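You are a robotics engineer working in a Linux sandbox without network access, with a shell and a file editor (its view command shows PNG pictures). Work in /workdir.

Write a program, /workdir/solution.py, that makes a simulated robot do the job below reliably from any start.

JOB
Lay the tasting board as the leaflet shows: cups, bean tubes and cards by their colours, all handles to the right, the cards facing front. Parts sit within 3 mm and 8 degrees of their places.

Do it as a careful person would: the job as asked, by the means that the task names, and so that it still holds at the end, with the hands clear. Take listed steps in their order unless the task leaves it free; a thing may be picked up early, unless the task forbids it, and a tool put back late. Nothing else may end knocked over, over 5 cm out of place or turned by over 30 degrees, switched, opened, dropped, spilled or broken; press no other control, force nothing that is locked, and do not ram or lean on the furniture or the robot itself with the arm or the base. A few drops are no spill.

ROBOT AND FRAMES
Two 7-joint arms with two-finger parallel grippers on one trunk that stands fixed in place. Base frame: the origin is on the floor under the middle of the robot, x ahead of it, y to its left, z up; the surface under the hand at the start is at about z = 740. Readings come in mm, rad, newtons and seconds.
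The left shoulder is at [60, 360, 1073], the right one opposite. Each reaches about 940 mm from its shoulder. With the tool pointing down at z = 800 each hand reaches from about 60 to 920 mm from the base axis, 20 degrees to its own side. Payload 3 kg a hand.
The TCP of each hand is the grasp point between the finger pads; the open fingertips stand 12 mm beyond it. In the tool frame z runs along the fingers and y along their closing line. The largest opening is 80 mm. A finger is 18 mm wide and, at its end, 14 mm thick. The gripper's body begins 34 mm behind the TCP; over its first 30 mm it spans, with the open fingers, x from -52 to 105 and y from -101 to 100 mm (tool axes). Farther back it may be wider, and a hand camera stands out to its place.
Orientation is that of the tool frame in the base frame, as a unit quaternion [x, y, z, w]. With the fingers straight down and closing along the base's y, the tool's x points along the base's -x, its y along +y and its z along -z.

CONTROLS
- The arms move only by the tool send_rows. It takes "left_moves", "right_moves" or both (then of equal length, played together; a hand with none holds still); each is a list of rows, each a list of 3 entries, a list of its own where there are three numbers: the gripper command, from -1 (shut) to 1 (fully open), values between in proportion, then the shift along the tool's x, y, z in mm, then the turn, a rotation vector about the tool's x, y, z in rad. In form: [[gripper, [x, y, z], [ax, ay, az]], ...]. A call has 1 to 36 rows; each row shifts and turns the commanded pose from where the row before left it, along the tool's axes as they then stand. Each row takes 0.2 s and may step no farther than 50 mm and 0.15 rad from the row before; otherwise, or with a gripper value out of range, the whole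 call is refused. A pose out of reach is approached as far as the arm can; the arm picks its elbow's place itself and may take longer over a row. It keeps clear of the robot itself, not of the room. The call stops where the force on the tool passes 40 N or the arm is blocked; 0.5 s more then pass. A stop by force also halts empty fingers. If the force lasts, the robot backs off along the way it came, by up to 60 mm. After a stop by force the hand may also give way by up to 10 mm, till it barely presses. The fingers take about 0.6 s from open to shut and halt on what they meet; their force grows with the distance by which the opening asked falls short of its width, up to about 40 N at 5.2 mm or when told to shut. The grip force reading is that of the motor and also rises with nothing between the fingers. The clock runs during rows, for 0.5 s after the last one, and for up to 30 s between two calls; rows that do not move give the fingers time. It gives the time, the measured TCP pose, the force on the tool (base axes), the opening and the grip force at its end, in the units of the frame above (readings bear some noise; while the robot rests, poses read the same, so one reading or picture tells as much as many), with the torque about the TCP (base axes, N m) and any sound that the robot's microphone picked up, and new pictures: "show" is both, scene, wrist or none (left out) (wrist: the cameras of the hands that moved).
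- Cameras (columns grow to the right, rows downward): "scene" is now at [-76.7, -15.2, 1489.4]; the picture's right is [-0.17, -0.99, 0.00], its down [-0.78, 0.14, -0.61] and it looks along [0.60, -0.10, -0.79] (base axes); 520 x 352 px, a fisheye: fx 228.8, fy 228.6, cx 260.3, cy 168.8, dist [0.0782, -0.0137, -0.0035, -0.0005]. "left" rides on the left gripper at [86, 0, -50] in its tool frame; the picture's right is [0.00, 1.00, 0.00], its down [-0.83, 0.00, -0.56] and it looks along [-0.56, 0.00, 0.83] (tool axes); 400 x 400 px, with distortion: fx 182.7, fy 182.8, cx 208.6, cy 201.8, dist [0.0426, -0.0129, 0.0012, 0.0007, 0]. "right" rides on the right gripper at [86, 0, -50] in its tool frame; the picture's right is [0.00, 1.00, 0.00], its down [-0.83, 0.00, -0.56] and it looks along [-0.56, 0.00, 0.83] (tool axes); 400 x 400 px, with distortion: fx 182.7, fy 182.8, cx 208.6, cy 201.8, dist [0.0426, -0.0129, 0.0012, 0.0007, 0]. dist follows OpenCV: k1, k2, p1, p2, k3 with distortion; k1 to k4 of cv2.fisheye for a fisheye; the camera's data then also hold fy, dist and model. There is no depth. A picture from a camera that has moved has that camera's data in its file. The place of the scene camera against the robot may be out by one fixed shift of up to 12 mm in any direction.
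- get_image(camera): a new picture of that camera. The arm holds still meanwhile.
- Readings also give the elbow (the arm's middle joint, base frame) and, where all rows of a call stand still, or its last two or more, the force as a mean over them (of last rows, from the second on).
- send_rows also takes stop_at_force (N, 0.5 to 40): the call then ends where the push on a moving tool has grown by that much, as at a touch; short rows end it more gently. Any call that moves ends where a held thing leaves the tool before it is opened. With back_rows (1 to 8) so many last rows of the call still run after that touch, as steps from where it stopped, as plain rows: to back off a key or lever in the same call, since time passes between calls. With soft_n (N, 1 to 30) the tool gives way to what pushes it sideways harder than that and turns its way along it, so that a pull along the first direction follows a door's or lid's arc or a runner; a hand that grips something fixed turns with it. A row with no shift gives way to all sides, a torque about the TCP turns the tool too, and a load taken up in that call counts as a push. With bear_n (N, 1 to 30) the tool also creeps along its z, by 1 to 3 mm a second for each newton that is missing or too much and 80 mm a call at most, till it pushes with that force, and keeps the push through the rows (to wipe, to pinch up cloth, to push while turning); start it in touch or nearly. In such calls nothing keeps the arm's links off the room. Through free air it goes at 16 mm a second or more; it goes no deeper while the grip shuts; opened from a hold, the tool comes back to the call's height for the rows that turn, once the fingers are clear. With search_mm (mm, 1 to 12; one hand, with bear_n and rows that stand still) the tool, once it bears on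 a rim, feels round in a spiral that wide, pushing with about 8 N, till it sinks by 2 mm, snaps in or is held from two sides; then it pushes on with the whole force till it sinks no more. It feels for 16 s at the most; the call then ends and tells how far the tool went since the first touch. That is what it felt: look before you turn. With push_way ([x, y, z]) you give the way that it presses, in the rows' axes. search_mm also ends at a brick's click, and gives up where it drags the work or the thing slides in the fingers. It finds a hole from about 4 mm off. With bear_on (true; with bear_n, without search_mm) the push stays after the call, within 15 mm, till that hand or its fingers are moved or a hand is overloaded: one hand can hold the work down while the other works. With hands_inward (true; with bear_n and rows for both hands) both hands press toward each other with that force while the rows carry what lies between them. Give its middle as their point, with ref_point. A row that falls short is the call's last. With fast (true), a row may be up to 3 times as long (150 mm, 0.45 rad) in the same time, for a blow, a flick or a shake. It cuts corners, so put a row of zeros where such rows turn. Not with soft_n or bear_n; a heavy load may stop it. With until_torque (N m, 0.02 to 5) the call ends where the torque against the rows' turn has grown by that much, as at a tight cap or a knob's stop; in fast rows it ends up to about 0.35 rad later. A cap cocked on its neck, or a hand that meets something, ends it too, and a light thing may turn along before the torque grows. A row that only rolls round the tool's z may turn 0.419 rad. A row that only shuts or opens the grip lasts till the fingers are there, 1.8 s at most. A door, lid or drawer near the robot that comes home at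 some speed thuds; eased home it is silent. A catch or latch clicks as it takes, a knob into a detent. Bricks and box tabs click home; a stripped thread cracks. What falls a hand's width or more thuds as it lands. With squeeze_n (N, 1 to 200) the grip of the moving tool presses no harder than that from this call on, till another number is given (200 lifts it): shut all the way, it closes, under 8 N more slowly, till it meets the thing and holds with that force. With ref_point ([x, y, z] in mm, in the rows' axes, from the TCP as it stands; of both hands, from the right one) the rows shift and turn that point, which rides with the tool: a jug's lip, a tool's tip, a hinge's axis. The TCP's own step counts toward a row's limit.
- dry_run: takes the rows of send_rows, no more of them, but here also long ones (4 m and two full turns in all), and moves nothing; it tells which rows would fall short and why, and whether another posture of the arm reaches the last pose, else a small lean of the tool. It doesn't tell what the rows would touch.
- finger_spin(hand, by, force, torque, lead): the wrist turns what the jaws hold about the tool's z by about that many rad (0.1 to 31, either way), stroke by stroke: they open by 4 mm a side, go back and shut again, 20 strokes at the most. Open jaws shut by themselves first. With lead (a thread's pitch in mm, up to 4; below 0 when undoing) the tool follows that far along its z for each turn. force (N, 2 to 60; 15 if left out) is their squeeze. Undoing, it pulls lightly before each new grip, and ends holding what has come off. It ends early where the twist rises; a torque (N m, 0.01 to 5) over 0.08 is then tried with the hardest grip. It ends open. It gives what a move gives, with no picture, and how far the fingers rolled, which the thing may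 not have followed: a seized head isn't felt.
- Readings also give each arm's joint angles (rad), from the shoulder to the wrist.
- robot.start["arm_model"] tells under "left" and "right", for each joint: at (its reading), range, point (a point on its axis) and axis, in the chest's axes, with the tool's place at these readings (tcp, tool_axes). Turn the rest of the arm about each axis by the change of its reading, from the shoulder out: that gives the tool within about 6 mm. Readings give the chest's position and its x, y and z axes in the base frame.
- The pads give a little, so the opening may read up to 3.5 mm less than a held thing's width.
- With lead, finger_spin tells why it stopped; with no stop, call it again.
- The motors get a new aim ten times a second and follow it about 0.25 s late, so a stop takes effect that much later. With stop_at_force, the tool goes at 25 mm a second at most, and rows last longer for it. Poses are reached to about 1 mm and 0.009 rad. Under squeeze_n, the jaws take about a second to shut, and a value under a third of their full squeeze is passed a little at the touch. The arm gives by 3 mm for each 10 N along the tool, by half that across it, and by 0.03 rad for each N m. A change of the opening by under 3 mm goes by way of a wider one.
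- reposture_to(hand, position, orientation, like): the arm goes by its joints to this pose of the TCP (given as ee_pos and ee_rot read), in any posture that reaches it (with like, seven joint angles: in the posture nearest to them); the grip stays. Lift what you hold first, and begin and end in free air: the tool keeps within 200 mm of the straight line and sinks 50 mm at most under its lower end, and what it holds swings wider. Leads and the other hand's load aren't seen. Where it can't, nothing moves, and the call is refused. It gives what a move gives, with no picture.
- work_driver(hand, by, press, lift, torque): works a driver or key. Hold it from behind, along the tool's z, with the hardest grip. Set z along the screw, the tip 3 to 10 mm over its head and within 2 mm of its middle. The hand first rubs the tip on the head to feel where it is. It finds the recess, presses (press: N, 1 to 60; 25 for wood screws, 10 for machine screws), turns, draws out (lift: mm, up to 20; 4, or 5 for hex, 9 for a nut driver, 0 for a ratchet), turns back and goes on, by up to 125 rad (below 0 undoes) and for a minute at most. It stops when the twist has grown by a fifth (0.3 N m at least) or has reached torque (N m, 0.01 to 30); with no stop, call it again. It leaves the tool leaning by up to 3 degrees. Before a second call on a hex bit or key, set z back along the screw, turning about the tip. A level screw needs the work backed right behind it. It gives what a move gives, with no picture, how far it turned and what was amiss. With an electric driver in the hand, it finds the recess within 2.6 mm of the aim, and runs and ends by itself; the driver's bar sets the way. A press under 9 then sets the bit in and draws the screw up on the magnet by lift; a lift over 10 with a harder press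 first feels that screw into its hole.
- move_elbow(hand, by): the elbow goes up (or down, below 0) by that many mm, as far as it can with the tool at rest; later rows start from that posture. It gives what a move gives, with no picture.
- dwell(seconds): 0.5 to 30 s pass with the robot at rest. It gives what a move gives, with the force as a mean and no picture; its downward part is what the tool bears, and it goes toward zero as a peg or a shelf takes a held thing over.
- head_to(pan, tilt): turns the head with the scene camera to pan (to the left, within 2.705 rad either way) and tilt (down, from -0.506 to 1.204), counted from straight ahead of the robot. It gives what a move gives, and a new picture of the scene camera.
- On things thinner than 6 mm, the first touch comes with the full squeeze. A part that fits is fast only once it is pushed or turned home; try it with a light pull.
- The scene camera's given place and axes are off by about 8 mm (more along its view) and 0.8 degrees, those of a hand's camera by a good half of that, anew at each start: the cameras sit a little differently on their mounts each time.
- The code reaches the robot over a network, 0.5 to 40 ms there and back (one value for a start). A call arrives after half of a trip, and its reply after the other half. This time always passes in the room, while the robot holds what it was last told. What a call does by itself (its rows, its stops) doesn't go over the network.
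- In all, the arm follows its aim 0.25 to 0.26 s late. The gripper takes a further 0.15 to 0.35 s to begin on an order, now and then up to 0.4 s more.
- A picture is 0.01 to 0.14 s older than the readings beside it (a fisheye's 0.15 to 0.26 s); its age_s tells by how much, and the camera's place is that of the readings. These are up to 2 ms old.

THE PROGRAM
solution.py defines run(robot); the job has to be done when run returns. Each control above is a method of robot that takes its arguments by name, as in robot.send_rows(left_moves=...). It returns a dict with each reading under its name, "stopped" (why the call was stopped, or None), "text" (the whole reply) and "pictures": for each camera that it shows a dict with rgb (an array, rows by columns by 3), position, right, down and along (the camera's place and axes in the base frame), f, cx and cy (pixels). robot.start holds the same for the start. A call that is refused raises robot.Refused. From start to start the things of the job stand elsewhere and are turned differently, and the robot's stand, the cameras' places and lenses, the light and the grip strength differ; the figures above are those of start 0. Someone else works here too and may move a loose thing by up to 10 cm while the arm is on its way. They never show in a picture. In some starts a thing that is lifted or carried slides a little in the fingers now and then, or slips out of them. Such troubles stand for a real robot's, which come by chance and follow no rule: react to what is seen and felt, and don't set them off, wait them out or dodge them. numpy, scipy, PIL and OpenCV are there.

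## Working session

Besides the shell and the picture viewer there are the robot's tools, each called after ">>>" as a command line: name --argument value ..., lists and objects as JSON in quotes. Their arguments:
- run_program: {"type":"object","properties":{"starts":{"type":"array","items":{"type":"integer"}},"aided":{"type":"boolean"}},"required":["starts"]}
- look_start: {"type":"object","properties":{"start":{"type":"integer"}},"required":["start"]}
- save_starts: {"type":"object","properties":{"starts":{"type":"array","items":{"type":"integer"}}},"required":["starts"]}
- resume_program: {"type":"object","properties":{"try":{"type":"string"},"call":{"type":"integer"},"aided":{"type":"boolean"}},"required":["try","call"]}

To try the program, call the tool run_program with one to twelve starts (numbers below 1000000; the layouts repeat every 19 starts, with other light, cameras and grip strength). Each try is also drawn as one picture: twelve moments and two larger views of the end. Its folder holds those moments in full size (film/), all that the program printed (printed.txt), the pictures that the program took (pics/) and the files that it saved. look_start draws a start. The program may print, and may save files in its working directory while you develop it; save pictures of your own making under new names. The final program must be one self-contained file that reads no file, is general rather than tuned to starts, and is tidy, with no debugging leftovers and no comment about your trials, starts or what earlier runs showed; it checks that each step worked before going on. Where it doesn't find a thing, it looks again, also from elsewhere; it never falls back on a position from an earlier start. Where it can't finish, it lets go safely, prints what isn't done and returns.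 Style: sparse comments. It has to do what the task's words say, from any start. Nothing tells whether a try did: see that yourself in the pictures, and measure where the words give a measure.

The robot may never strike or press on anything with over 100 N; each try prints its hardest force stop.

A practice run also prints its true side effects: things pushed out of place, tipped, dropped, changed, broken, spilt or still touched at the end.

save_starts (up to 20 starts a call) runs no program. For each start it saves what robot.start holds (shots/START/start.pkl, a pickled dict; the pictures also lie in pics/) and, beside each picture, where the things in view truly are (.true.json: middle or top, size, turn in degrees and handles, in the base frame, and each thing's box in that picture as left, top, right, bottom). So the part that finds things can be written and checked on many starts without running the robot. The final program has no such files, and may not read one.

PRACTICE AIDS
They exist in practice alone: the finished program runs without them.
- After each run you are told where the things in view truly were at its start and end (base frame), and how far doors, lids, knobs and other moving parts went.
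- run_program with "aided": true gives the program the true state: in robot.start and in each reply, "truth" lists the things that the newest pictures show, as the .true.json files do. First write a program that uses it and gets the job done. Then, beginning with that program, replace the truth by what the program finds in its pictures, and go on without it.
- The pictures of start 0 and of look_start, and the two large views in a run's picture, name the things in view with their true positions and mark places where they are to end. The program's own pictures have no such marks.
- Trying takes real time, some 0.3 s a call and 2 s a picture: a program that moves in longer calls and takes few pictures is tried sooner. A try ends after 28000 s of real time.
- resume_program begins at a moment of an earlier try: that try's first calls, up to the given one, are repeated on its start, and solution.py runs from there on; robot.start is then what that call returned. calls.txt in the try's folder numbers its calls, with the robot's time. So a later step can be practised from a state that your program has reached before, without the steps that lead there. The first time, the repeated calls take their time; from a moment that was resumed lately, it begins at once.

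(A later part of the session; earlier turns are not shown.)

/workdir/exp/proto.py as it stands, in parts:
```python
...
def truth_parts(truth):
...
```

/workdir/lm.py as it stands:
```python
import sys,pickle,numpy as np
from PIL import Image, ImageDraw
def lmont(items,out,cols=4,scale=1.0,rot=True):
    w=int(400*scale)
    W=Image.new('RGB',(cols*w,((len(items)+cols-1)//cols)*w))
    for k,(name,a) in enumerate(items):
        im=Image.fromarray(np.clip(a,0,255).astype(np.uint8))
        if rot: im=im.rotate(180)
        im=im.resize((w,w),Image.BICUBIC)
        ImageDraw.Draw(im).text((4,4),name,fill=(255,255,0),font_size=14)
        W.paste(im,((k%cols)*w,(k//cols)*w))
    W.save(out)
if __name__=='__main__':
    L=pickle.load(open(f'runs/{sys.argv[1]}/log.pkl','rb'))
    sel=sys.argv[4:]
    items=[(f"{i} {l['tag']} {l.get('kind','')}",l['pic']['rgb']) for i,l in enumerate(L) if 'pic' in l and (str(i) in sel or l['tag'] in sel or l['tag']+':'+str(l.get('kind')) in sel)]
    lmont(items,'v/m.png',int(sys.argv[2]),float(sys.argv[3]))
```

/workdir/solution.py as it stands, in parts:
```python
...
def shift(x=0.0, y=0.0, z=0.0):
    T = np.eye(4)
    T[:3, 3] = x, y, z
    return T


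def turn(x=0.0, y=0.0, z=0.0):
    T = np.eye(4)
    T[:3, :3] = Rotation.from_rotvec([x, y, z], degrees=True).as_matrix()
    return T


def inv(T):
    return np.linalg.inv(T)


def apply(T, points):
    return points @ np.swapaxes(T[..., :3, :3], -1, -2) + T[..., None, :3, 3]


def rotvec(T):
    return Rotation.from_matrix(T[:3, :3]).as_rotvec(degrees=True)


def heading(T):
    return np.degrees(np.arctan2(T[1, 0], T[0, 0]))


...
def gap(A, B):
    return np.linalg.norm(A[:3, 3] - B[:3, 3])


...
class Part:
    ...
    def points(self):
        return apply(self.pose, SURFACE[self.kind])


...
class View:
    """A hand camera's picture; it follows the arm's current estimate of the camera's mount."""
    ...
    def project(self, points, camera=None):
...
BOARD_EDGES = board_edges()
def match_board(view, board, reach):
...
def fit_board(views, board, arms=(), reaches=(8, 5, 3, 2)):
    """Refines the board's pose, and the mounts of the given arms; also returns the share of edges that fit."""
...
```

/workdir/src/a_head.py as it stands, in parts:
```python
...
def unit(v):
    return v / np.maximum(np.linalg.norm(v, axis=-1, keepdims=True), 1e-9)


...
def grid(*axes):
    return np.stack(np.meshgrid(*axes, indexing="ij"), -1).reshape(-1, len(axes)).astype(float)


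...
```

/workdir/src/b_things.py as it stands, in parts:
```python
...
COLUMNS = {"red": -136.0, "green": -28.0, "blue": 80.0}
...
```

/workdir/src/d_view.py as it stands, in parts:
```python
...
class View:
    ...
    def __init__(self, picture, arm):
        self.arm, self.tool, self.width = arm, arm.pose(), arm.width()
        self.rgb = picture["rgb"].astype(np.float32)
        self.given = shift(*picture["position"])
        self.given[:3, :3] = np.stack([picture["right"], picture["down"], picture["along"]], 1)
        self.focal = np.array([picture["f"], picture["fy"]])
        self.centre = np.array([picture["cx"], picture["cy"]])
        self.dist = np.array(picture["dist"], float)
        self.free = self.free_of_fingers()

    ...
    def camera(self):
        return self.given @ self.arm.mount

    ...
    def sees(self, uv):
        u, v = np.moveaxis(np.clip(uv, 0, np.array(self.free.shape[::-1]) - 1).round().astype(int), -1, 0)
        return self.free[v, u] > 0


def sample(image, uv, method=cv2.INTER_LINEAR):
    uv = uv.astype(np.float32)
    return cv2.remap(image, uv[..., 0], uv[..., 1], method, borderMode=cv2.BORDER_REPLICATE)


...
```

```bash
cd /workdir && cat > dev.py <<'EOF'
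import pickle,time,sys,glob
import numpy as np
from lm import lmont
class FakeArm:
    def __init__(s,name): s.name=name; s.side=1 if name=='left' else -1; s.mount=np.eye(4); s.l=None
    def pose(s): return s.l['tool']
    def width(s): return s.l['width']
def load(run,S,mounts=True):
    L=pickle.load(open(f'runs/{run}/log.pkl','rb'))
    arms={n:FakeArm(n) for n in('left','right')}
    b=[l for l in L if l['tag']=='board'][0]
    if mounts:
        for n in arms: arms[n].mount=b['mounts'][n]
    for l in L:
        if 'pic' in l:
            a=arms[l['hand']]; a.l=l; l['view']=S.View(l['pic'],a)
    return L,arms,b['board']
def say(*a):
    print(*[np.round(x,2).tolist() if isinstance(x,(np.ndarray,float,np.floating)) else x for x in a])
RUNS=['009_start0','011_start1','011_start2','011_start5','011_start13']
EOF
cat > t6.py <<'EOF'
from dev import *
import solution as S
from solution import *
for run in RUNS:
    L,arms,board=load(run,S)
    tb=[t for l in L if l.get('truth') for t in l['truth'] if t['name']=='tasting board'][0]
    say(run,'est',board[:3,3],heading(board),'true',tb['centre'],tb['yaw'])
    for n,a in arms.items(): say('  mount',n,a.mount[:3,3],rotvec(a.mount))
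    for hand in arms:
        E=[]
        for l in L:
            if l['tag'] in('over','after') and l['hand']==hand and l['kind'] in('card','tube','glass'):
                B,q=fit_board([l['view']],board,reaches=(4,3,2))
                if q>0.4: E.append(np.r_[(B-board)[:2,3],heading(B)-heading(board),q])
        E=np.array(E); say('  ',hand,len(E),'mean',E.mean(0),'sd',E.std(0))
    vs=[l['view'] for l in L if l['tag'] in('cal','survey') or l['tag'] in('over','after') and l['kind'] in('card','tube','glass')]
    B,q=fit_board(vs,board,list(arms.values()),reaches=(3,2)); say('  all views',B[:3,3],heading(B),q)
    for n,a in arms.items(): say('  mount',n,a.mount[:3,3],rotvec(a.mount))
    print(L[0]['pic']['f'],L[0]['pic']['fy'],L[0]['pic']['cx'],L[0]['pic']['dist'])
EOF
python t6.py; cat runs/011_start1/calls.txt | head -30
```

```text
009_start0 est [592.0, -51.4, 763.9] -89.3 true [592.0, -52.0, 752.0] -89.0
  mount left [5.6, 3.0, 4.8] [-0.3, 0.1, -0.6]
  mount right [-1.0, 0.8, 3.2] [0.6, 0.0, 0.6]
   left 6 mean [-0.1, 0.0, 0.0, 0.7] sd [0.1, 0.2, 0.1, 0.1]
   right 12 mean [-0.3, 0.3, 0.0, 0.8] sd [0.3, 0.3, 0.1, 0.1]
  all views [591.9, -51.4, 763.5] -89.2 0.9
  mount left [5.6, 3.0, 5.1] [-0.2, 0.1, -0.7]
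  mount right [-1.1, 0.6, 3.8] [0.6, 0.1, 0.5]
182.7 182.8 208.6 [ 0.0426 -0.0129  0.0012  0.0007  0.    ]
011_start1 est [555.7, 24.1, 763.9] -90.7 true [556.0, 25.0, 752.0] -91.0
  mount left [0.3, 3.6, -4.4] [-0.2, 0.1, -0.3]
  mount right [-0.3, -0.6, 16.2] [0.3, -0.4, -0.2]
   left 4 mean [-0.0, -0.2, -0.0, 0.7] sd [0.1, 0.1, 0.0, 0.0]
   right 13 mean [0.1, 0.0, 0.1, 0.8] sd [0.3, 0.5, 0.1, 0.1]
  all views [555.8, 24.0, 763.9] -90.7 0.9
  mount left [0.4, 3.9, -4.3] [-0.2, 0.1, -0.3]
  mount right [-0.1, -0.3, 16.2] [0.4, -0.4, -0.2]
182.7 182.8 208.6 [ 0.0426 -0.0129  0.0012  0.0007  0.    ]
011_start2 est [468.8, -43.3, 763.1] -91.0 true [469.0, -44.0, 752.0] -91.0
  mount left [-1.1, 1.9, -2.0] [0.2, 0.1, 0.4]
  mount right [-1.2, -2.4, -3.4] [0.3, 0.2, 0.2]
   left 4 mean [-0.1, -0.0, -0.0, 0.9] sd [0.1, 0.2, 0.0, 0.1]
   right 14 mean [0.1, -0.2, 0.0, 0.9] sd [0.3, 0.2, 0.0, 0.1]
  all views [468.8, -43.4, 763.5] -91.1 0.9
  mount left [-1.2, 2.3, -2.3] [0.3, 0.1, 0.5]
  mount right [-0.9, -2.5, -3.7] [0.3, 0.1, 0.3]
182.7 182.8 208.6 [ 0.0426 -0.0129  0.0012  0.0007  0.    ]
011_start5 est [528.2, 24.2, 763.4] -90.5 true [529.0, 24.0, 752.0] -91.0
  mount left [-3.2, 0.9, -2.8] [0.2, -0.3, 0.1]
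  mount right [1.2, 3.9, 0.2] [0.2, 0.4, -0.1]
   left 6 mean [0.0, 0.2, 0.0, 0.7] sd [0.1, 0.2, 0.0, 0.1]
   right 12 mean [0.0, -0.2, 0.0, 0.8] sd [0.3, 0.2, 0.0, 0.1]
  all views [528.2, 24.2, 763.5] -90.6 0.9
  mount left [-3.1, 0.9, -2.9] [0.2, -0.4, 0.1]
  mount right [1.8, 3.8, 0.1] [0.2, 0.2, -0.1]
182.7 182.8 208.6 [ 0.0426 -0.0129  0.0012  0.0007  0.    ]
011_start13 est [530.2, 119.6, 763.4] 97.7 true [530.0, 118.0, 752.0] 98.0
  mount left [0.2, -3.3, -7.1] [-0.3, -0.3, -0.0]
  mount right [-1.3, 3.1, 5.1] [-0.3, 0.5, 0.1]
   left 6 mean [0.3, 0.1, -0.0, 0.9] sd [0.1, 0.1, 0.1, 0.1]
   right 12 mean [-0.0, -0.1, -0.0, 0.9] sd [0.2, 0.1, 0.0, 0.1]
  all views [530.2, 119.7, 763.8] 97.7 1.0
  mount left [0.1, -3.4, -7.4] [-0.3, -0.3, -0.1]
  mount right [-1.2, 2.9, 4.8] [-0.4, 0.5, 0.1]
182.7 182.8 208.6 [ 0.0426 -0.0129  0.0012  0.0007  0.    ]
1 2.8 s send_rows
2 4.7 s send_rows
3 7.8 s send_rows
4 7.8 s get_image
5 11.8 s send_rows
6 11.8 s get_image
7 13.9 s send_rows
8 13.9 s get_image
9 15.9 s send_rows
10 15.9 s get_image
11 18.2 s send_rows
12 18.2 s get_image
13 20.2 s send_rows
14 20.2 s get_image
15 22.5 s send_rows
16 22.5 s get_image
17 25.5 s send_rows
18 25.5 s get_image
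19 31.0 s send_rows
20 31.1 s get_image
21 35.2 s send_rows
22 35.2 s get_image
23 38.2 s send_rows
24 38.2 s get_image
25 41.9 s send_rows
26 44.4 s send_rows
27 44.5 s get_image
28 46.4 s send_rows
29 46.4 s get_image
30 48.8 s send_rows
```

```bash
cd /workdir && cat > t7.py <<'EOF'
from dev import *
import solution as S
from solution import *
for run in RUNS:
    L,arms,board=load(run,S)
    for hand,a in arms.items():
        vs=[l['view'] for l in L if l.get('hand')==hand and (l['tag'] in('cal','survey') or l['tag'] in('over','after') and l['kind'] in('card','tube','glass'))]
        M=[match_board(v,board,2) for v in vs]; m0=a.mount
        def res(x,n):
            x=np.r_[x,np.zeros(15-len(x))]
            a.mount=m0@shift(*x[4:7])@turn(*x[7:10]); B=board@shift(x[0],x[1],x[3])@turn(z=x[2]); P=apply(B,BOARD_EDGES[:,:3]); out=[]
            for v,(f,at,ac,_) in zip(vs,M):
                v.focal=np.array([182.7,182.8])*(1+x[10]/100); v.dist[0]=0.0426+x[11]/100; v.centre=np.array([v.centre0[0]+x[12],v.centre0[1]+x[13]])
                out.append(((v.project(P[f])-at)*ac).sum(1))
            return np.concatenate(out)
        for v in vs: v.centre0=v.centre.copy()
        for n in (10,11,14):
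            r=least_squares(res,np.zeros(n),args=(n,),loss='cauchy',f_scale=.4)
            print(run,hand,n,round(r.cost,1),np.round(np.median(np.abs(r.fun)),3),np.round(r.x[:4],2),np.round(r.x[4:7],1),np.round(r.x[10:],2))
        a.mount=m0
EOF
python t7.py
```

```text
009_start0 left 10 43.6 0.145 [-0.    0.14  0.11 -0.64] [-0.   0.1  0.6] []
009_start0 left 11 42.7 0.147 [-0.02  0.17  0.11 -0.55] [-0.1  0.2  0.8] [-0.17]
009_start0 left 14 40.0 0.134 [-0.02  0.18  0.09 -0.44] [-0.3  0.1  1. ] [-0.21 -0.03 -0.33 -0.39]
009_start0 right 10 101.9 0.194 [-0.04 -0.28  0.13 -0.36] [ 0.  -0.4  0.5] []
009_start0 right 11 101.9 0.196 [-0.04 -0.28  0.12 -0.33] [ 0.  -0.4  0.5] [-0.03]
009_start0 right 14 90.3 0.171 [-0.06 -0.25  0.12 -0.46] [-0.3 -0.7  1.2] [-0.26 -0.03 -0.52 -0.71]
011_start1 left 10 40.1 0.124 [ 0.2  -0.21 -0.03 -0.26] [-0.1 -0.1  0.2] []
011_start1 left 11 40.1 0.125 [ 0.2  -0.21 -0.03 -0.25] [-0.1 -0.1  0.2] [-0.03]
011_start1 left 14 36.9 0.118 [ 0.22 -0.22 -0.03 -0.18] [-0.5 -0.4  0.7] [-0.16 -0.03 -0.38 -0.44]
011_start1 right 10 88.3 0.188 [ 0.04  0.29 -0.07  0.13] [ 0.1  0.4 -0. ] []
011_start1 right 11 88.3 0.188 [ 0.04  0.29 -0.07  0.1 ] [ 0.1  0.4 -0.1] [0.05]
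011_start1 right 14 74.7 0.156 [ 0.03  0.28 -0.09  0.05] [-0.4  0.1  0.5] [-0.23  0.   -0.7  -0.57]
011_start2 left 10 42.6 0.142 [ 0.02 -0.05 -0.13 -0.22] [-0.1  0.3  0.3] []
011_start2 left 11 38.6 0.136 [ 0.02 -0.02 -0.11 -0.29] [-0.1  0.4  1.3] [-0.47]
011_start2 left 14 36.4 0.128 [ 0.01 -0.01 -0.12 -0.1 ] [-0.4  0.2  1.1] [-0.44 -0.01 -0.38 -0.3 ]
011_start2 right 10 90.0 0.164 [ 0.12  0.04 -0.1   0.73] [ 0.3  0.  -0.7] []
011_start2 right 11 90.0 0.164 [ 0.12  0.04 -0.1   0.73] [ 0.3  0.  -0.7] [0.]
011_start2 right 14 73.9 0.144 [ 0.14  0.04 -0.12  0.44] [-0.2 -0.3  0.3] [-0.3   0.   -0.74 -0.71]
011_start5 left 10 52.2 0.151 [-0.22 -0.02  0.01 -0.29] [ 0.1 -0.   0.2] []
011_start5 left 11 52.2 0.151 [-0.22 -0.02  0.01 -0.29] [ 0.1 -0.   0.2] [-0.]
011_start5 left 14 51.1 0.149 [-0.23 -0.02  0.   -0.25] [-0.  -0.2  0.3] [-0.05  0.   -0.19 -0.25]
011_start5 right 10 89.0 0.182 [ 0.26  0.04 -0.04  0.51] [ 0.4  0.1 -0.4] []
011_start5 right 11 88.4 0.178 [ 0.26  0.04 -0.04  0.55] [ 0.5  0.1 -0.1] [-0.16]
011_start5 right 14 81.1 0.165 [ 0.26  0.05 -0.05  0.49] [ 0.1 -0.1  0.2] [-0.31  0.01 -0.53 -0.43]
011_start13 left 10 49.8 0.154 [ 0.18 -0.31  0.06  0.23] [ 0.2  0.3 -0.3] []
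011_start13 left 11 49.4 0.155 [ 0.16 -0.32  0.06  0.26] [0.2 0.4 0.1] [-0.17]
011_start13 left 14 44.3 0.141 [ 0.15 -0.3   0.05  0.28] [-0.1 -0.1  0.2] [-0.15 -0.07 -0.4  -0.63]
011_start13 right 10 96.0 0.179 [-0.02  0.2   0.04  0.55] [-0.  -0.3 -0.4] []
011_start13 right 11 96.0 0.179 [-0.02  0.2   0.04  0.55] [-0.  -0.3 -0.4] [-0.]
011_start13 right 14 91.8 0.168 [-0.    0.24  0.05  0.61] [-0.4 -0.5 -0.5] [ 0.02 -0.02 -0.42 -0.37]
```

```bash
cd /workdir && sed -i 's/self.centre = np.array(\[picture\["cx"\], picture\["cy"\]\])/self.centre = np.array([picture["cx"], picture["cy"]]) - 0.5/' src/d_view.py && cat src/a_head.py src/b_things.py src/c_arm.py src/d_view.py src/e_plan.py exp/proto.py > solution.py && cat > t8.py <<'EOF'
from dev import *
import solution as S
from solution import *
import collections
for run in RUNS:
    L,arms,board=load(run,S)
    for hand in arms:
        D=collections.defaultdict(list)
        for l in L:
            if l.get('hand')!=hand or l['tag'] not in('survey','cal','hover'): continue
            v=l['view']; c=v.camera[:3,3]
            def add(name,P):
                uv=v.project(np.atleast_2d(P)); ok=v.sees(uv)
                if ok.any(): D[name]+=list(sample(v.rgb,uv[None])[0][ok])
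            if l['tag']!='hover':
                for col,x in COLUMNS.items(): add('strip '+col,apply(board,grid(x+np.arange(-30,31,10),[-68],[0])))
                add('wood',apply(board,grid(np.arange(-180,181,20),[0],[0])))
                add('table',board[:3,3]+grid([-150,-170],np.arange(-180,181,40),[-24]))
            for t in l['truth']:
                if 'parts board' in t['name'] or 'fittings' in t['name']: add('mat',np.array(t['centre'])*[1,1,0]+grid([-150,-60,60,150],[0],[748]))
            for p in truth_parts(l['truth']):
                d=unit((c-p.pose[:3,3])*[1,1,0]); o=p.pose[:3,3]; el=np.degrees(np.arctan2(c[2]-o[2]-50,np.linalg.norm((c-o)[:2])))
                if p.kind=='tube':
                    add('cork',o+[0,0,86])
                    if el<60: add('band '+p.colour,o+d*11+[0,0,58]); add('beans',o+d*9+[0,0,25])
                if p.kind=='cup':
                    if el<60: add('cup '+p.colour,o+d*26+[0,0,34])
                    add('inside',o-d*22+[0,0,35])
                if p.kind=='dish' and el<60: add('dish',o+d*23+[0,0,20])
                if p.kind=='glass' and o[2]<750: add('glass %d'%o[2],o+[0,0,50])
        print(run,hand)
        t=np.median(D['table'],0); out=[]
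        for k in sorted(D):
            a=np.array(D[k])+2; ln=np.log(a/(t if k!='table' else 1)); f=np.c_[ln[:,0]-ln[:,1],ln[:,2]-ln[:,1],ln.mean(1)]
            out.append('%s %.2f %.2f (%.1f)'%(k,*np.median(f,0)))
        print('   ',' | '.join(out))
EOF
python t8.py | grep -v LYING
```

```text
009_start0 left
    band green -0.70 -0.42 (-1.1) | band red 0.98 -0.02 (-1.3) | beans 0.04 0.06 (-1.2) | cork 0.20 -0.27 (-0.3) | cup blue -0.30 0.43 (-0.9) | cup green -0.33 -0.04 (-0.9) | cup red 0.49 0.12 (-0.9) | dish 0.01 -0.01 (-0.3) | glass 740 -0.06 0.06 (-0.1) | glass 748 -0.12 0.15 (-0.2) | inside -0.03 0.05 (-0.6) | mat -0.11 0.16 (-0.2) | strip blue -0.43 0.62 (-0.7) | strip green -0.57 -0.32 (-0.6) | strip red 0.81 0.02 (-0.6) | table 0.11 -0.16 (5.0) | wood 0.24 -0.08 (-0.8)
009_start0 right
    band blue -0.48 0.64 (-1.4) | band green -0.61 -0.39 (-1.5) | band red 1.00 -0.02 (-1.4) | beans 0.05 0.07 (-1.4) | cork 0.24 -0.29 (-0.7) | cup blue -0.21 0.51 (-1.4) | dish 0.05 -0.01 (-0.6) | glass 740 -0.09 0.07 (-0.3) | inside -0.17 0.34 (-0.3) | mat -0.11 0.15 (-0.5) | strip blue -0.37 0.59 (-0.5) | strip green -0.51 -0.28 (-0.6) | strip red 0.80 0.01 (-0.7) | table 0.05 -0.11 (5.1) | wood 0.23 -0.06 (-0.8)
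011_start1 left
    band blue -0.52 0.69 (-0.9) | band green -0.69 -0.36 (-1.0) | beans -0.02 0.21 (-1.3) | cork 0.06 -0.05 (-0.2) | cup blue -0.27 0.44 (-0.9) | cup green -0.32 -0.02 (-0.7) | cup red 0.32 0.15 (-0.9) | glass 740 -0.06 0.07 (-0.1) | glass 748 -0.08 0.07 (-0.1) | inside -0.04 0.07 (-0.5) | strip blue -0.45 0.63 (-0.6) | strip green -0.59 -0.30 (-0.6) | strip red 0.81 0.04 (-0.6) | table 0.09 -0.11 (5.2) | wood 0.23 -0.06 (-0.8)
011_start1 right
    band blue -0.51 0.67 (-1.3) | band green -0.71 -0.36 (-1.0) | band red 0.66 0.04 (-1.1) | beans 0.08 0.09 (-1.4) | cork 0.21 -0.29 (-0.4) | cup blue -0.34 0.57 (-1.1) | cup green -0.48 -0.14 (-1.0) | cup red 0.57 0.09 (-1.3) | dish -0.05 0.08 (-0.3) | glass 740 -0.07 0.07 (-0.2) | glass 748 -0.11 0.08 (-0.2) | inside -0.11 0.22 (-0.2) | strip blue -0.47 0.66 (-0.6) | strip green -0.61 -0.31 (-0.7) | strip red 0.86 0.03 (-0.8) | table 0.13 -0.13 (4.9) | wood 0.22 -0.06 (-0.8)
011_start2 left
    band blue -0.52 0.70 (-1.0) | band green -0.65 -0.38 (-1.3) | band red 1.08 -0.05 (-1.5) | beans 0.05 0.07 (-1.4) | cork 0.24 -0.29 (-0.6) | cup blue -0.27 0.47 (-1.0) | cup green -0.44 -0.13 (-1.2) | cup red 0.50 0.10 (-0.9) | dish 0.03 -0.00 (-0.2) | glass 740 -0.05 0.07 (-0.1) | glass 748 -0.11 0.15 (-0.3) | inside -0.02 0.07 (-0.5) | strip blue -0.41 0.62 (-0.6) | strip green -0.55 -0.32 (-0.7) | strip red 0.84 0.02 (-0.7) | table 0.10 -0.15 (5.0) | wood 0.25 -0.07 (-0.8)
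011_start2 right
    band blue -0.45 0.64 (-1.4) | band green -0.65 -0.38 (-1.4) | band red 1.02 -0.01 (-1.4) | beans 0.07 0.06 (-1.6) | cork 0.23 -0.28 (-0.6) | cup blue -0.31 0.50 (-1.0) | cup green -0.44 -0.16 (-1.0) | glass 740 -0.05 0.05 (-0.2) | glass 748 -0.12 0.15 (-0.3) | inside -0.04 0.02 (-0.5) | strip blue -0.42 0.60 (-0.6) | strip green -0.55 -0.31 (-0.6) | strip red 0.80 0.04 (-0.7) | table 0.09 -0.14 (5.2) | wood 0.23 -0.05 (-0.8)
011_start5 left
    band blue -0.53 0.69 (-0.8) | band green -0.66 -0.39 (-0.9) | band red 0.98 -0.02 (-1.0) | beans 0.12 0.04 (-1.4) | cork 0.17 -0.23 (-0.3) | cup blue -0.26 0.47 (-0.9) | cup green -0.32 -0.06 (-1.0) | cup red 0.53 0.13 (-0.8) | glass 740 -0.05 0.07 (-0.1) | glass 748 -0.12 0.16 (-0.1) | inside -0.03 0.06 (-0.5) | strip blue -0.43 0.64 (-0.6) | strip green -0.57 -0.32 (-0.7) | strip red 0.83 0.02 (-0.6) | table 0.18 -0.24 (5.0) | wood 0.25 -0.09 (-0.7)
011_start5 right
    band blue -0.47 0.65 (-1.3) | band green -0.66 -0.39 (-1.2) | band red 1.01 -0.02 (-1.2) | beans 0.08 0.05 (-1.4) | cork 0.21 -0.28 (-0.5) | cup blue -0.11 0.23 (-0.4) | dish -0.02 0.06 (-0.2) | glass 740 -0.08 0.09 (0.1) | glass 748 -0.09 0.14 (-0.3) | inside -0.13 0.27 (0.1) | mat -0.11 0.17 (-0.2) | strip blue -0.40 0.63 (-0.6) | strip green -0.54 -0.31 (-0.8) | strip red 0.86 0.01 (-0.8) | table 0.17 -0.23 (5.0) | wood 0.24 -0.07 (-0.7)
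011_start13 left
    band blue -0.51 0.69 (-1.0) | beans 0.09 0.06 (-1.6) | cork 0.19 -0.26 (-0.4) | cup blue -0.26 0.44 (-1.0) | cup green -0.36 -0.09 (-1.1) | cup red 0.35 0.12 (-1.0) | dish 0.00 0.02 (-0.5) | glass 740 -0.05 0.06 (-0.1) | inside -0.03 0.06 (-0.5) | strip blue -0.42 0.61 (-0.6) | strip green -0.58 -0.34 (-0.7) | strip red 0.90 -0.02 (-0.7) | table 0.07 -0.17 (5.2) | wood 0.24 -0.08 (-0.7)
011_start13 right
    band blue -0.42 0.62 (-1.3) | band green -0.61 -0.39 (-1.4) | band red 1.03 -0.02 (-1.3) | beans 0.08 0.04 (-1.5) | cork 0.21 -0.28 (-0.4) | cup blue -0.37 0.53 (-1.0) | dish 0.04 -0.04 (-0.4) | glass 740 -0.05 0.06 (-0.1) | inside -0.19 0.38 (-0.4) | mat -0.11 0.16 (-0.2) | strip blue -0.42 0.62 (-0.6) | strip green -0.56 -0.36 (-0.8) | strip red 0.86 -0.04 (-0.7) | table 0.10 -0.22 (5.1) | wood 0.25 -0.08 (-0.8)
```

```bash
cd /workdir && cat > t9.py <<'EOF'
from dev import *
import solution as S
from solution import *
def ridges(rgb,sig=0.9,nf=1.5,win=5):
    ln=np.log(rgb+12); 
    ch=np.dstack([ln.mean(2),1.0*(ln[...,0]-ln[...,1]),1.0*(ln[...,2]-ln[...,1])])
    ch=np.dstack([cv2.GaussianBlur(ch[...,i],(0,0),s) for i,s in enumerate((sig,sig*1.3,sig*1.3))])
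    g=cv2.Scharr(ch,-1,1,0)+1j*cv2.Scharr(ch,-1,0,1)
    Z=(g*g).sum(2); m=np.sqrt(np.abs(Z)).astype(np.float32)
    noise=np.percentile(m,25)
    top=cv2.GaussianBlur(cv2.dilate(m,np.ones((win,win))),(0,0),1)
    return Z/(top**2+(nf*noise)**2*4),noise
items=[]
for run,ids in (('011_start2',(2,3,5)),('011_start5',(3,5,12)),('011_start1',(3,13,14)),('011_start13',(4,5,15))):
    L,arms,board=load(run,S)
    for i in ids[:2] if run!='x' else ids:
        v=L[i]['view']; Z,n=ridges(v.rgb); print(run,i,n/32)
        hsv=np.dstack([(np.angle(Z)/np.pi*90+90),np.full(Z.shape,160),np.clip(np.abs(Z)*255,0,255)]).astype(np.uint8)
        items+=[(run+str(i),v.rgb),('',cv2.cvtColor(hsv,cv2.COLOR_HSV2RGB))]
lmont(items,'v/m.png',4,1.15)
EOF
python t9.py
```

```text
011_start2 2 0.0037739156
011_start2 3 0.00491196
011_start5 3 0.005038272
011_start5 5 0.0049555884
011_start1 3 0.004327218
011_start1 13 0.006513806
011_start13 4 0.0050057126
011_start13 5 0.0041942615
```

View /workdir/v/m.png

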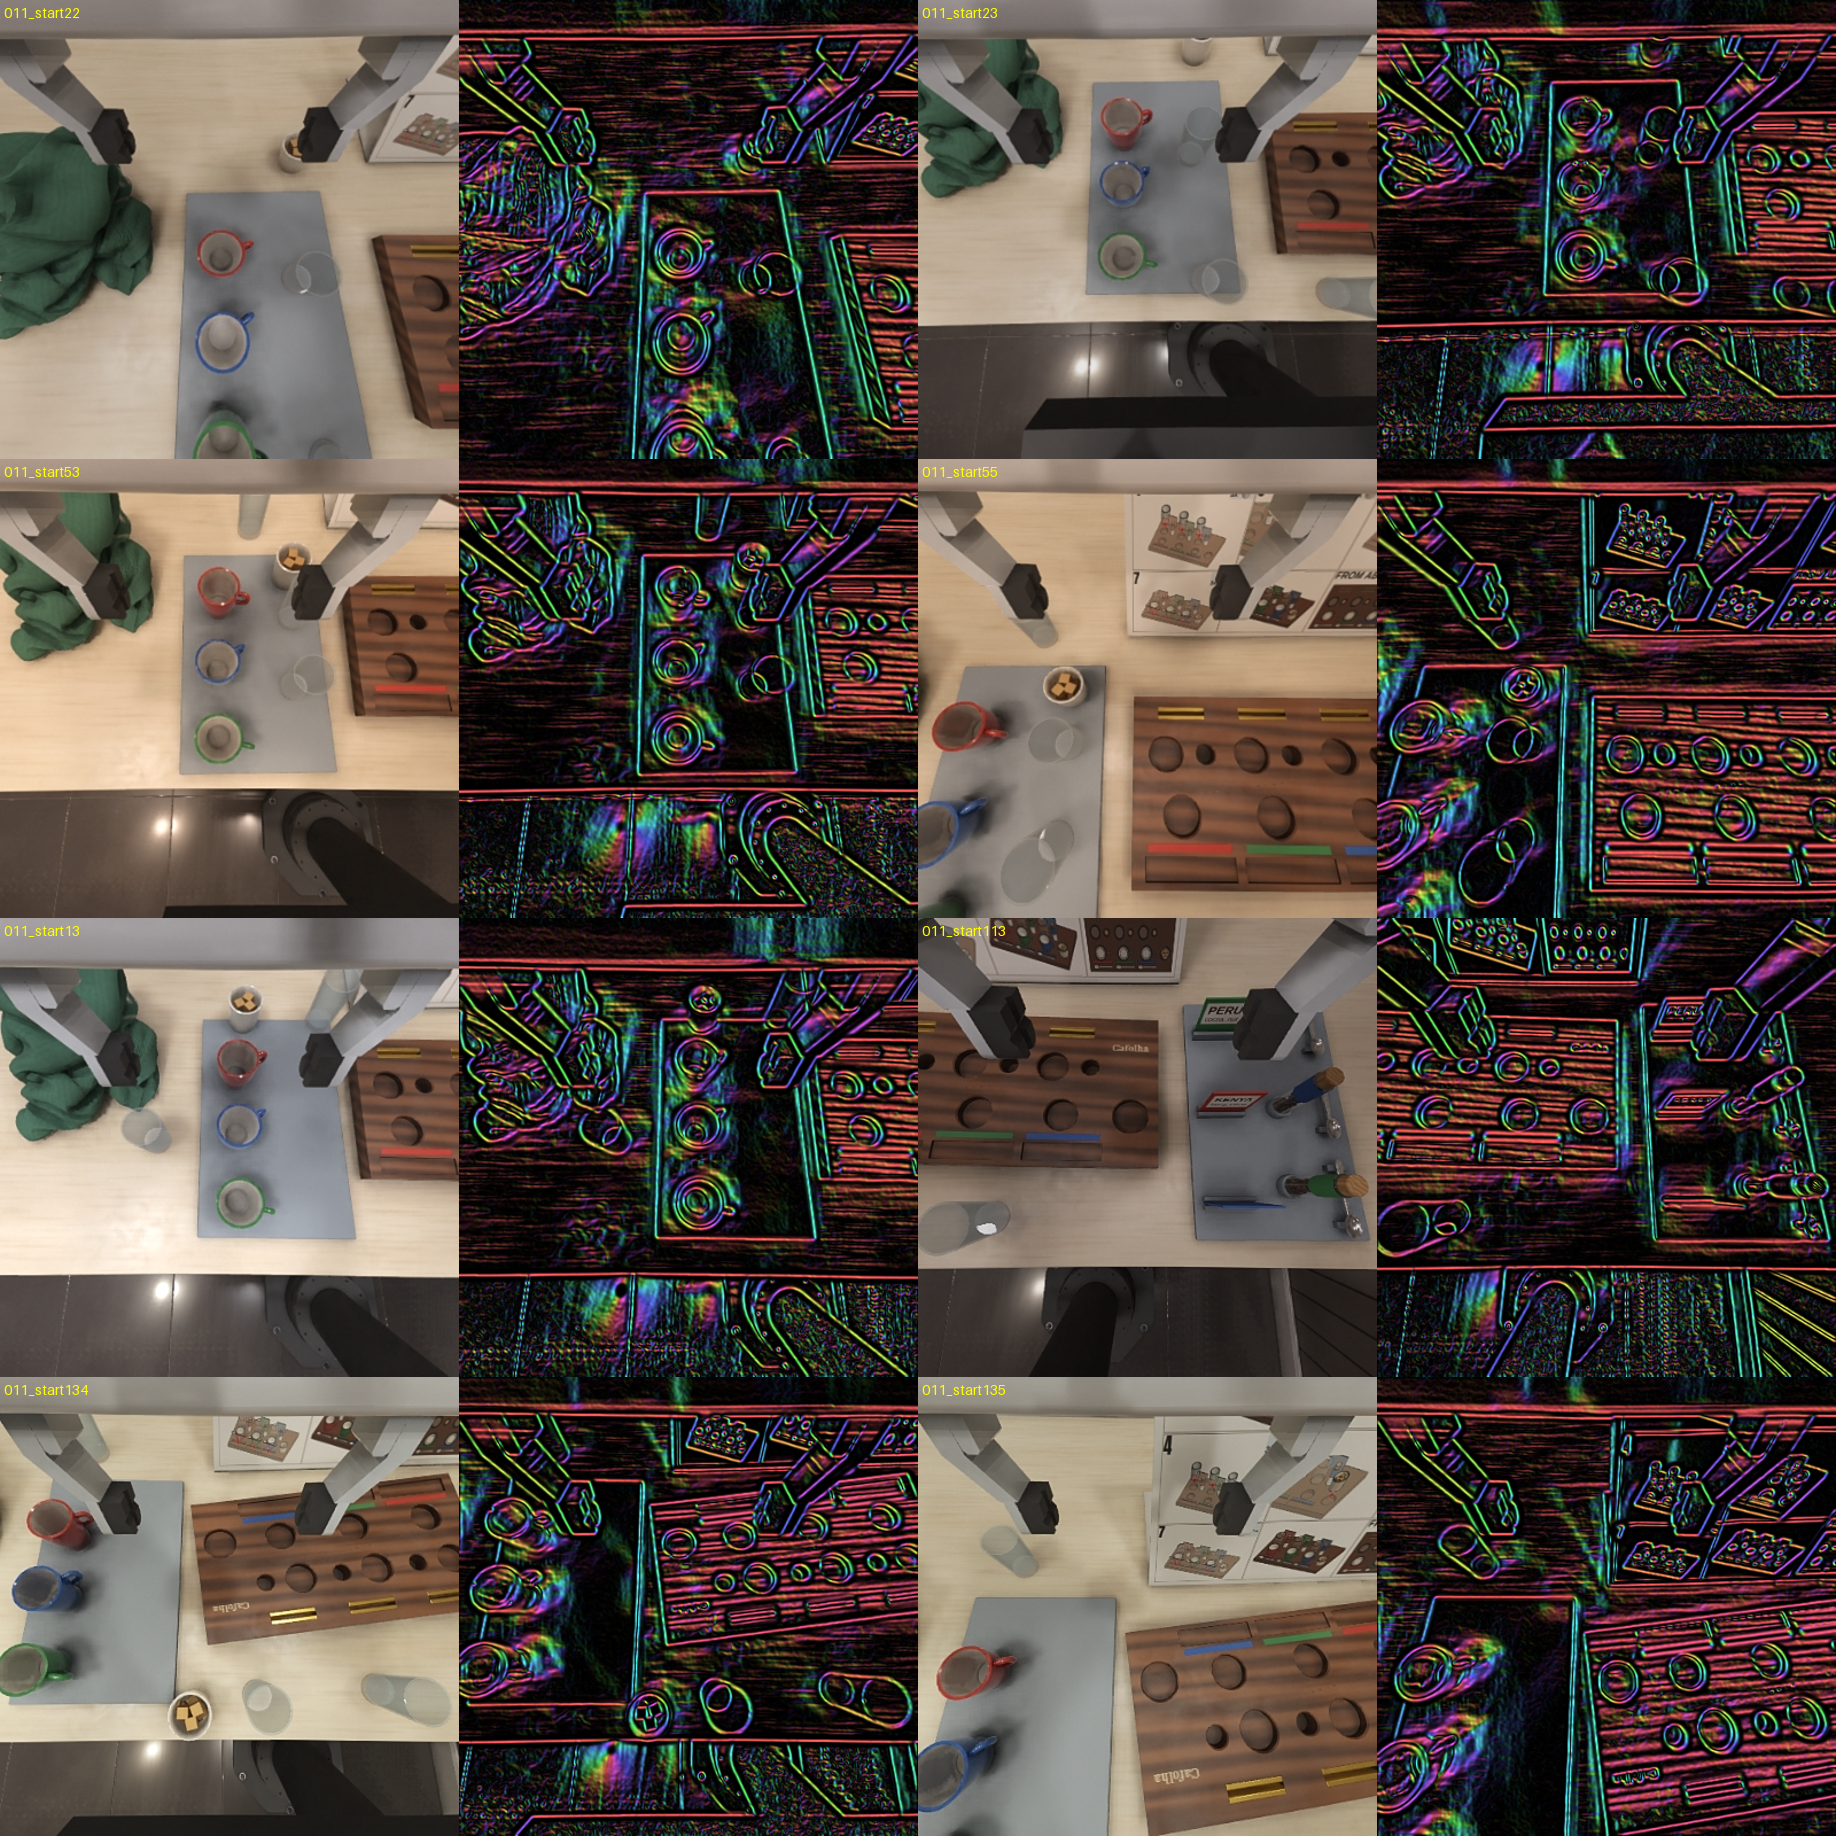

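```bash
cd /workdir && cat > t10.py <<'EOF'
from dev import *
import solution as S
from solution import *
# rectified side/top views of held parts with a mm grid
L,arms,board=load('009_start0',S)
vs=[l['view'] for l in L if l.get('tag') in('cal','survey')]
board,q=fit_board(vs,board,list(arms.values()),reaches=(3,2))
def ortho(v,T,ax,lo,hi,res=0.125):
    a=np.arange(lo[0],hi[0],res); b=np.arange(hi[1],lo[1],-res); A,B=np.meshgrid(a,b)
    P=np.zeros(A.shape+(3,)); P[...,ax[0]]=A; P[...,ax[1]]=B; P[...,3-sum(ax)]=lo[2]
    im=sample(v.rgb,v.project(P@T[:3,:3].T+T[:3,3]),cv2.INTER_CUBIC); im=np.clip(im*190/np.percentile(im,95),0,255).astype(np.uint8)
    for x in range(int(lo[0]//10*10),int(hi[0]),10):
        for y in range(int(lo[1]//10*10),int(hi[1]),10):
            cv2.drawMarker(im,(int((x-lo[0])/res),int((hi[1]-y)/res)),(255,255,0) if x and y else (255,0,255),cv2.MARKER_CROSS,7)
    return im
ims=[]
def tp(l,kind): return sorted([p for p in truth_parts(l['truth']) if p.kind==kind],key=lambda p:gap(p.pose,l['view'].camera))
for i,k in((92,0),(88,0),(94,0)):
    l=L[i]; p=tp(l,'spoon')[k]; ims.append(ortho(l['view'],p.pose,(0,1),(-55,-15,4.5),(55,15)))
l=L[85]; p=tp(l,'spoon')[0]; ims.append(ortho(l['view'],p.pose,(0,1),(-55,-15,4.5),(55,15)))
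A=np.vstack(ims)
# cup from the side: choose views perpendicular to the handle
c=[]
for i,l in enumerate(L):
    if 'pic' not in l: continue
    for p in truth_parts(l['truth']):
        if p.kind=='cup':
            q=apply(inv(p.pose),l['view'].camera[None,:3,3])[0]; d=np.linalg.norm(q-[0,0,30]); uv=l['view'].project(p.points())
            if l['view'].sees(uv).mean()>.9: c.append((d/(abs(q[1])/d)**3,i,p))
c.sort(key=lambda x:x[0])
B=np.vstack([ortho(L[i]['view'],p.pose,(0,2),(-45,-10,0),(55,70),1/6) for _,i,p in c[:2]])
print([(x[1],round(x[0])) for x in c[:5]],A.shape,B.shape)
cv2.imwrite('v/m.png',np.hstack([A[:960],B[:960]])[...,::-1])
EOF
python t10.py
```

```text
[(70, 477), (23, 905), (28, 1012), (22, 1324), (16, 1544)] (960, 880, 3) (960, 600, 3)
```

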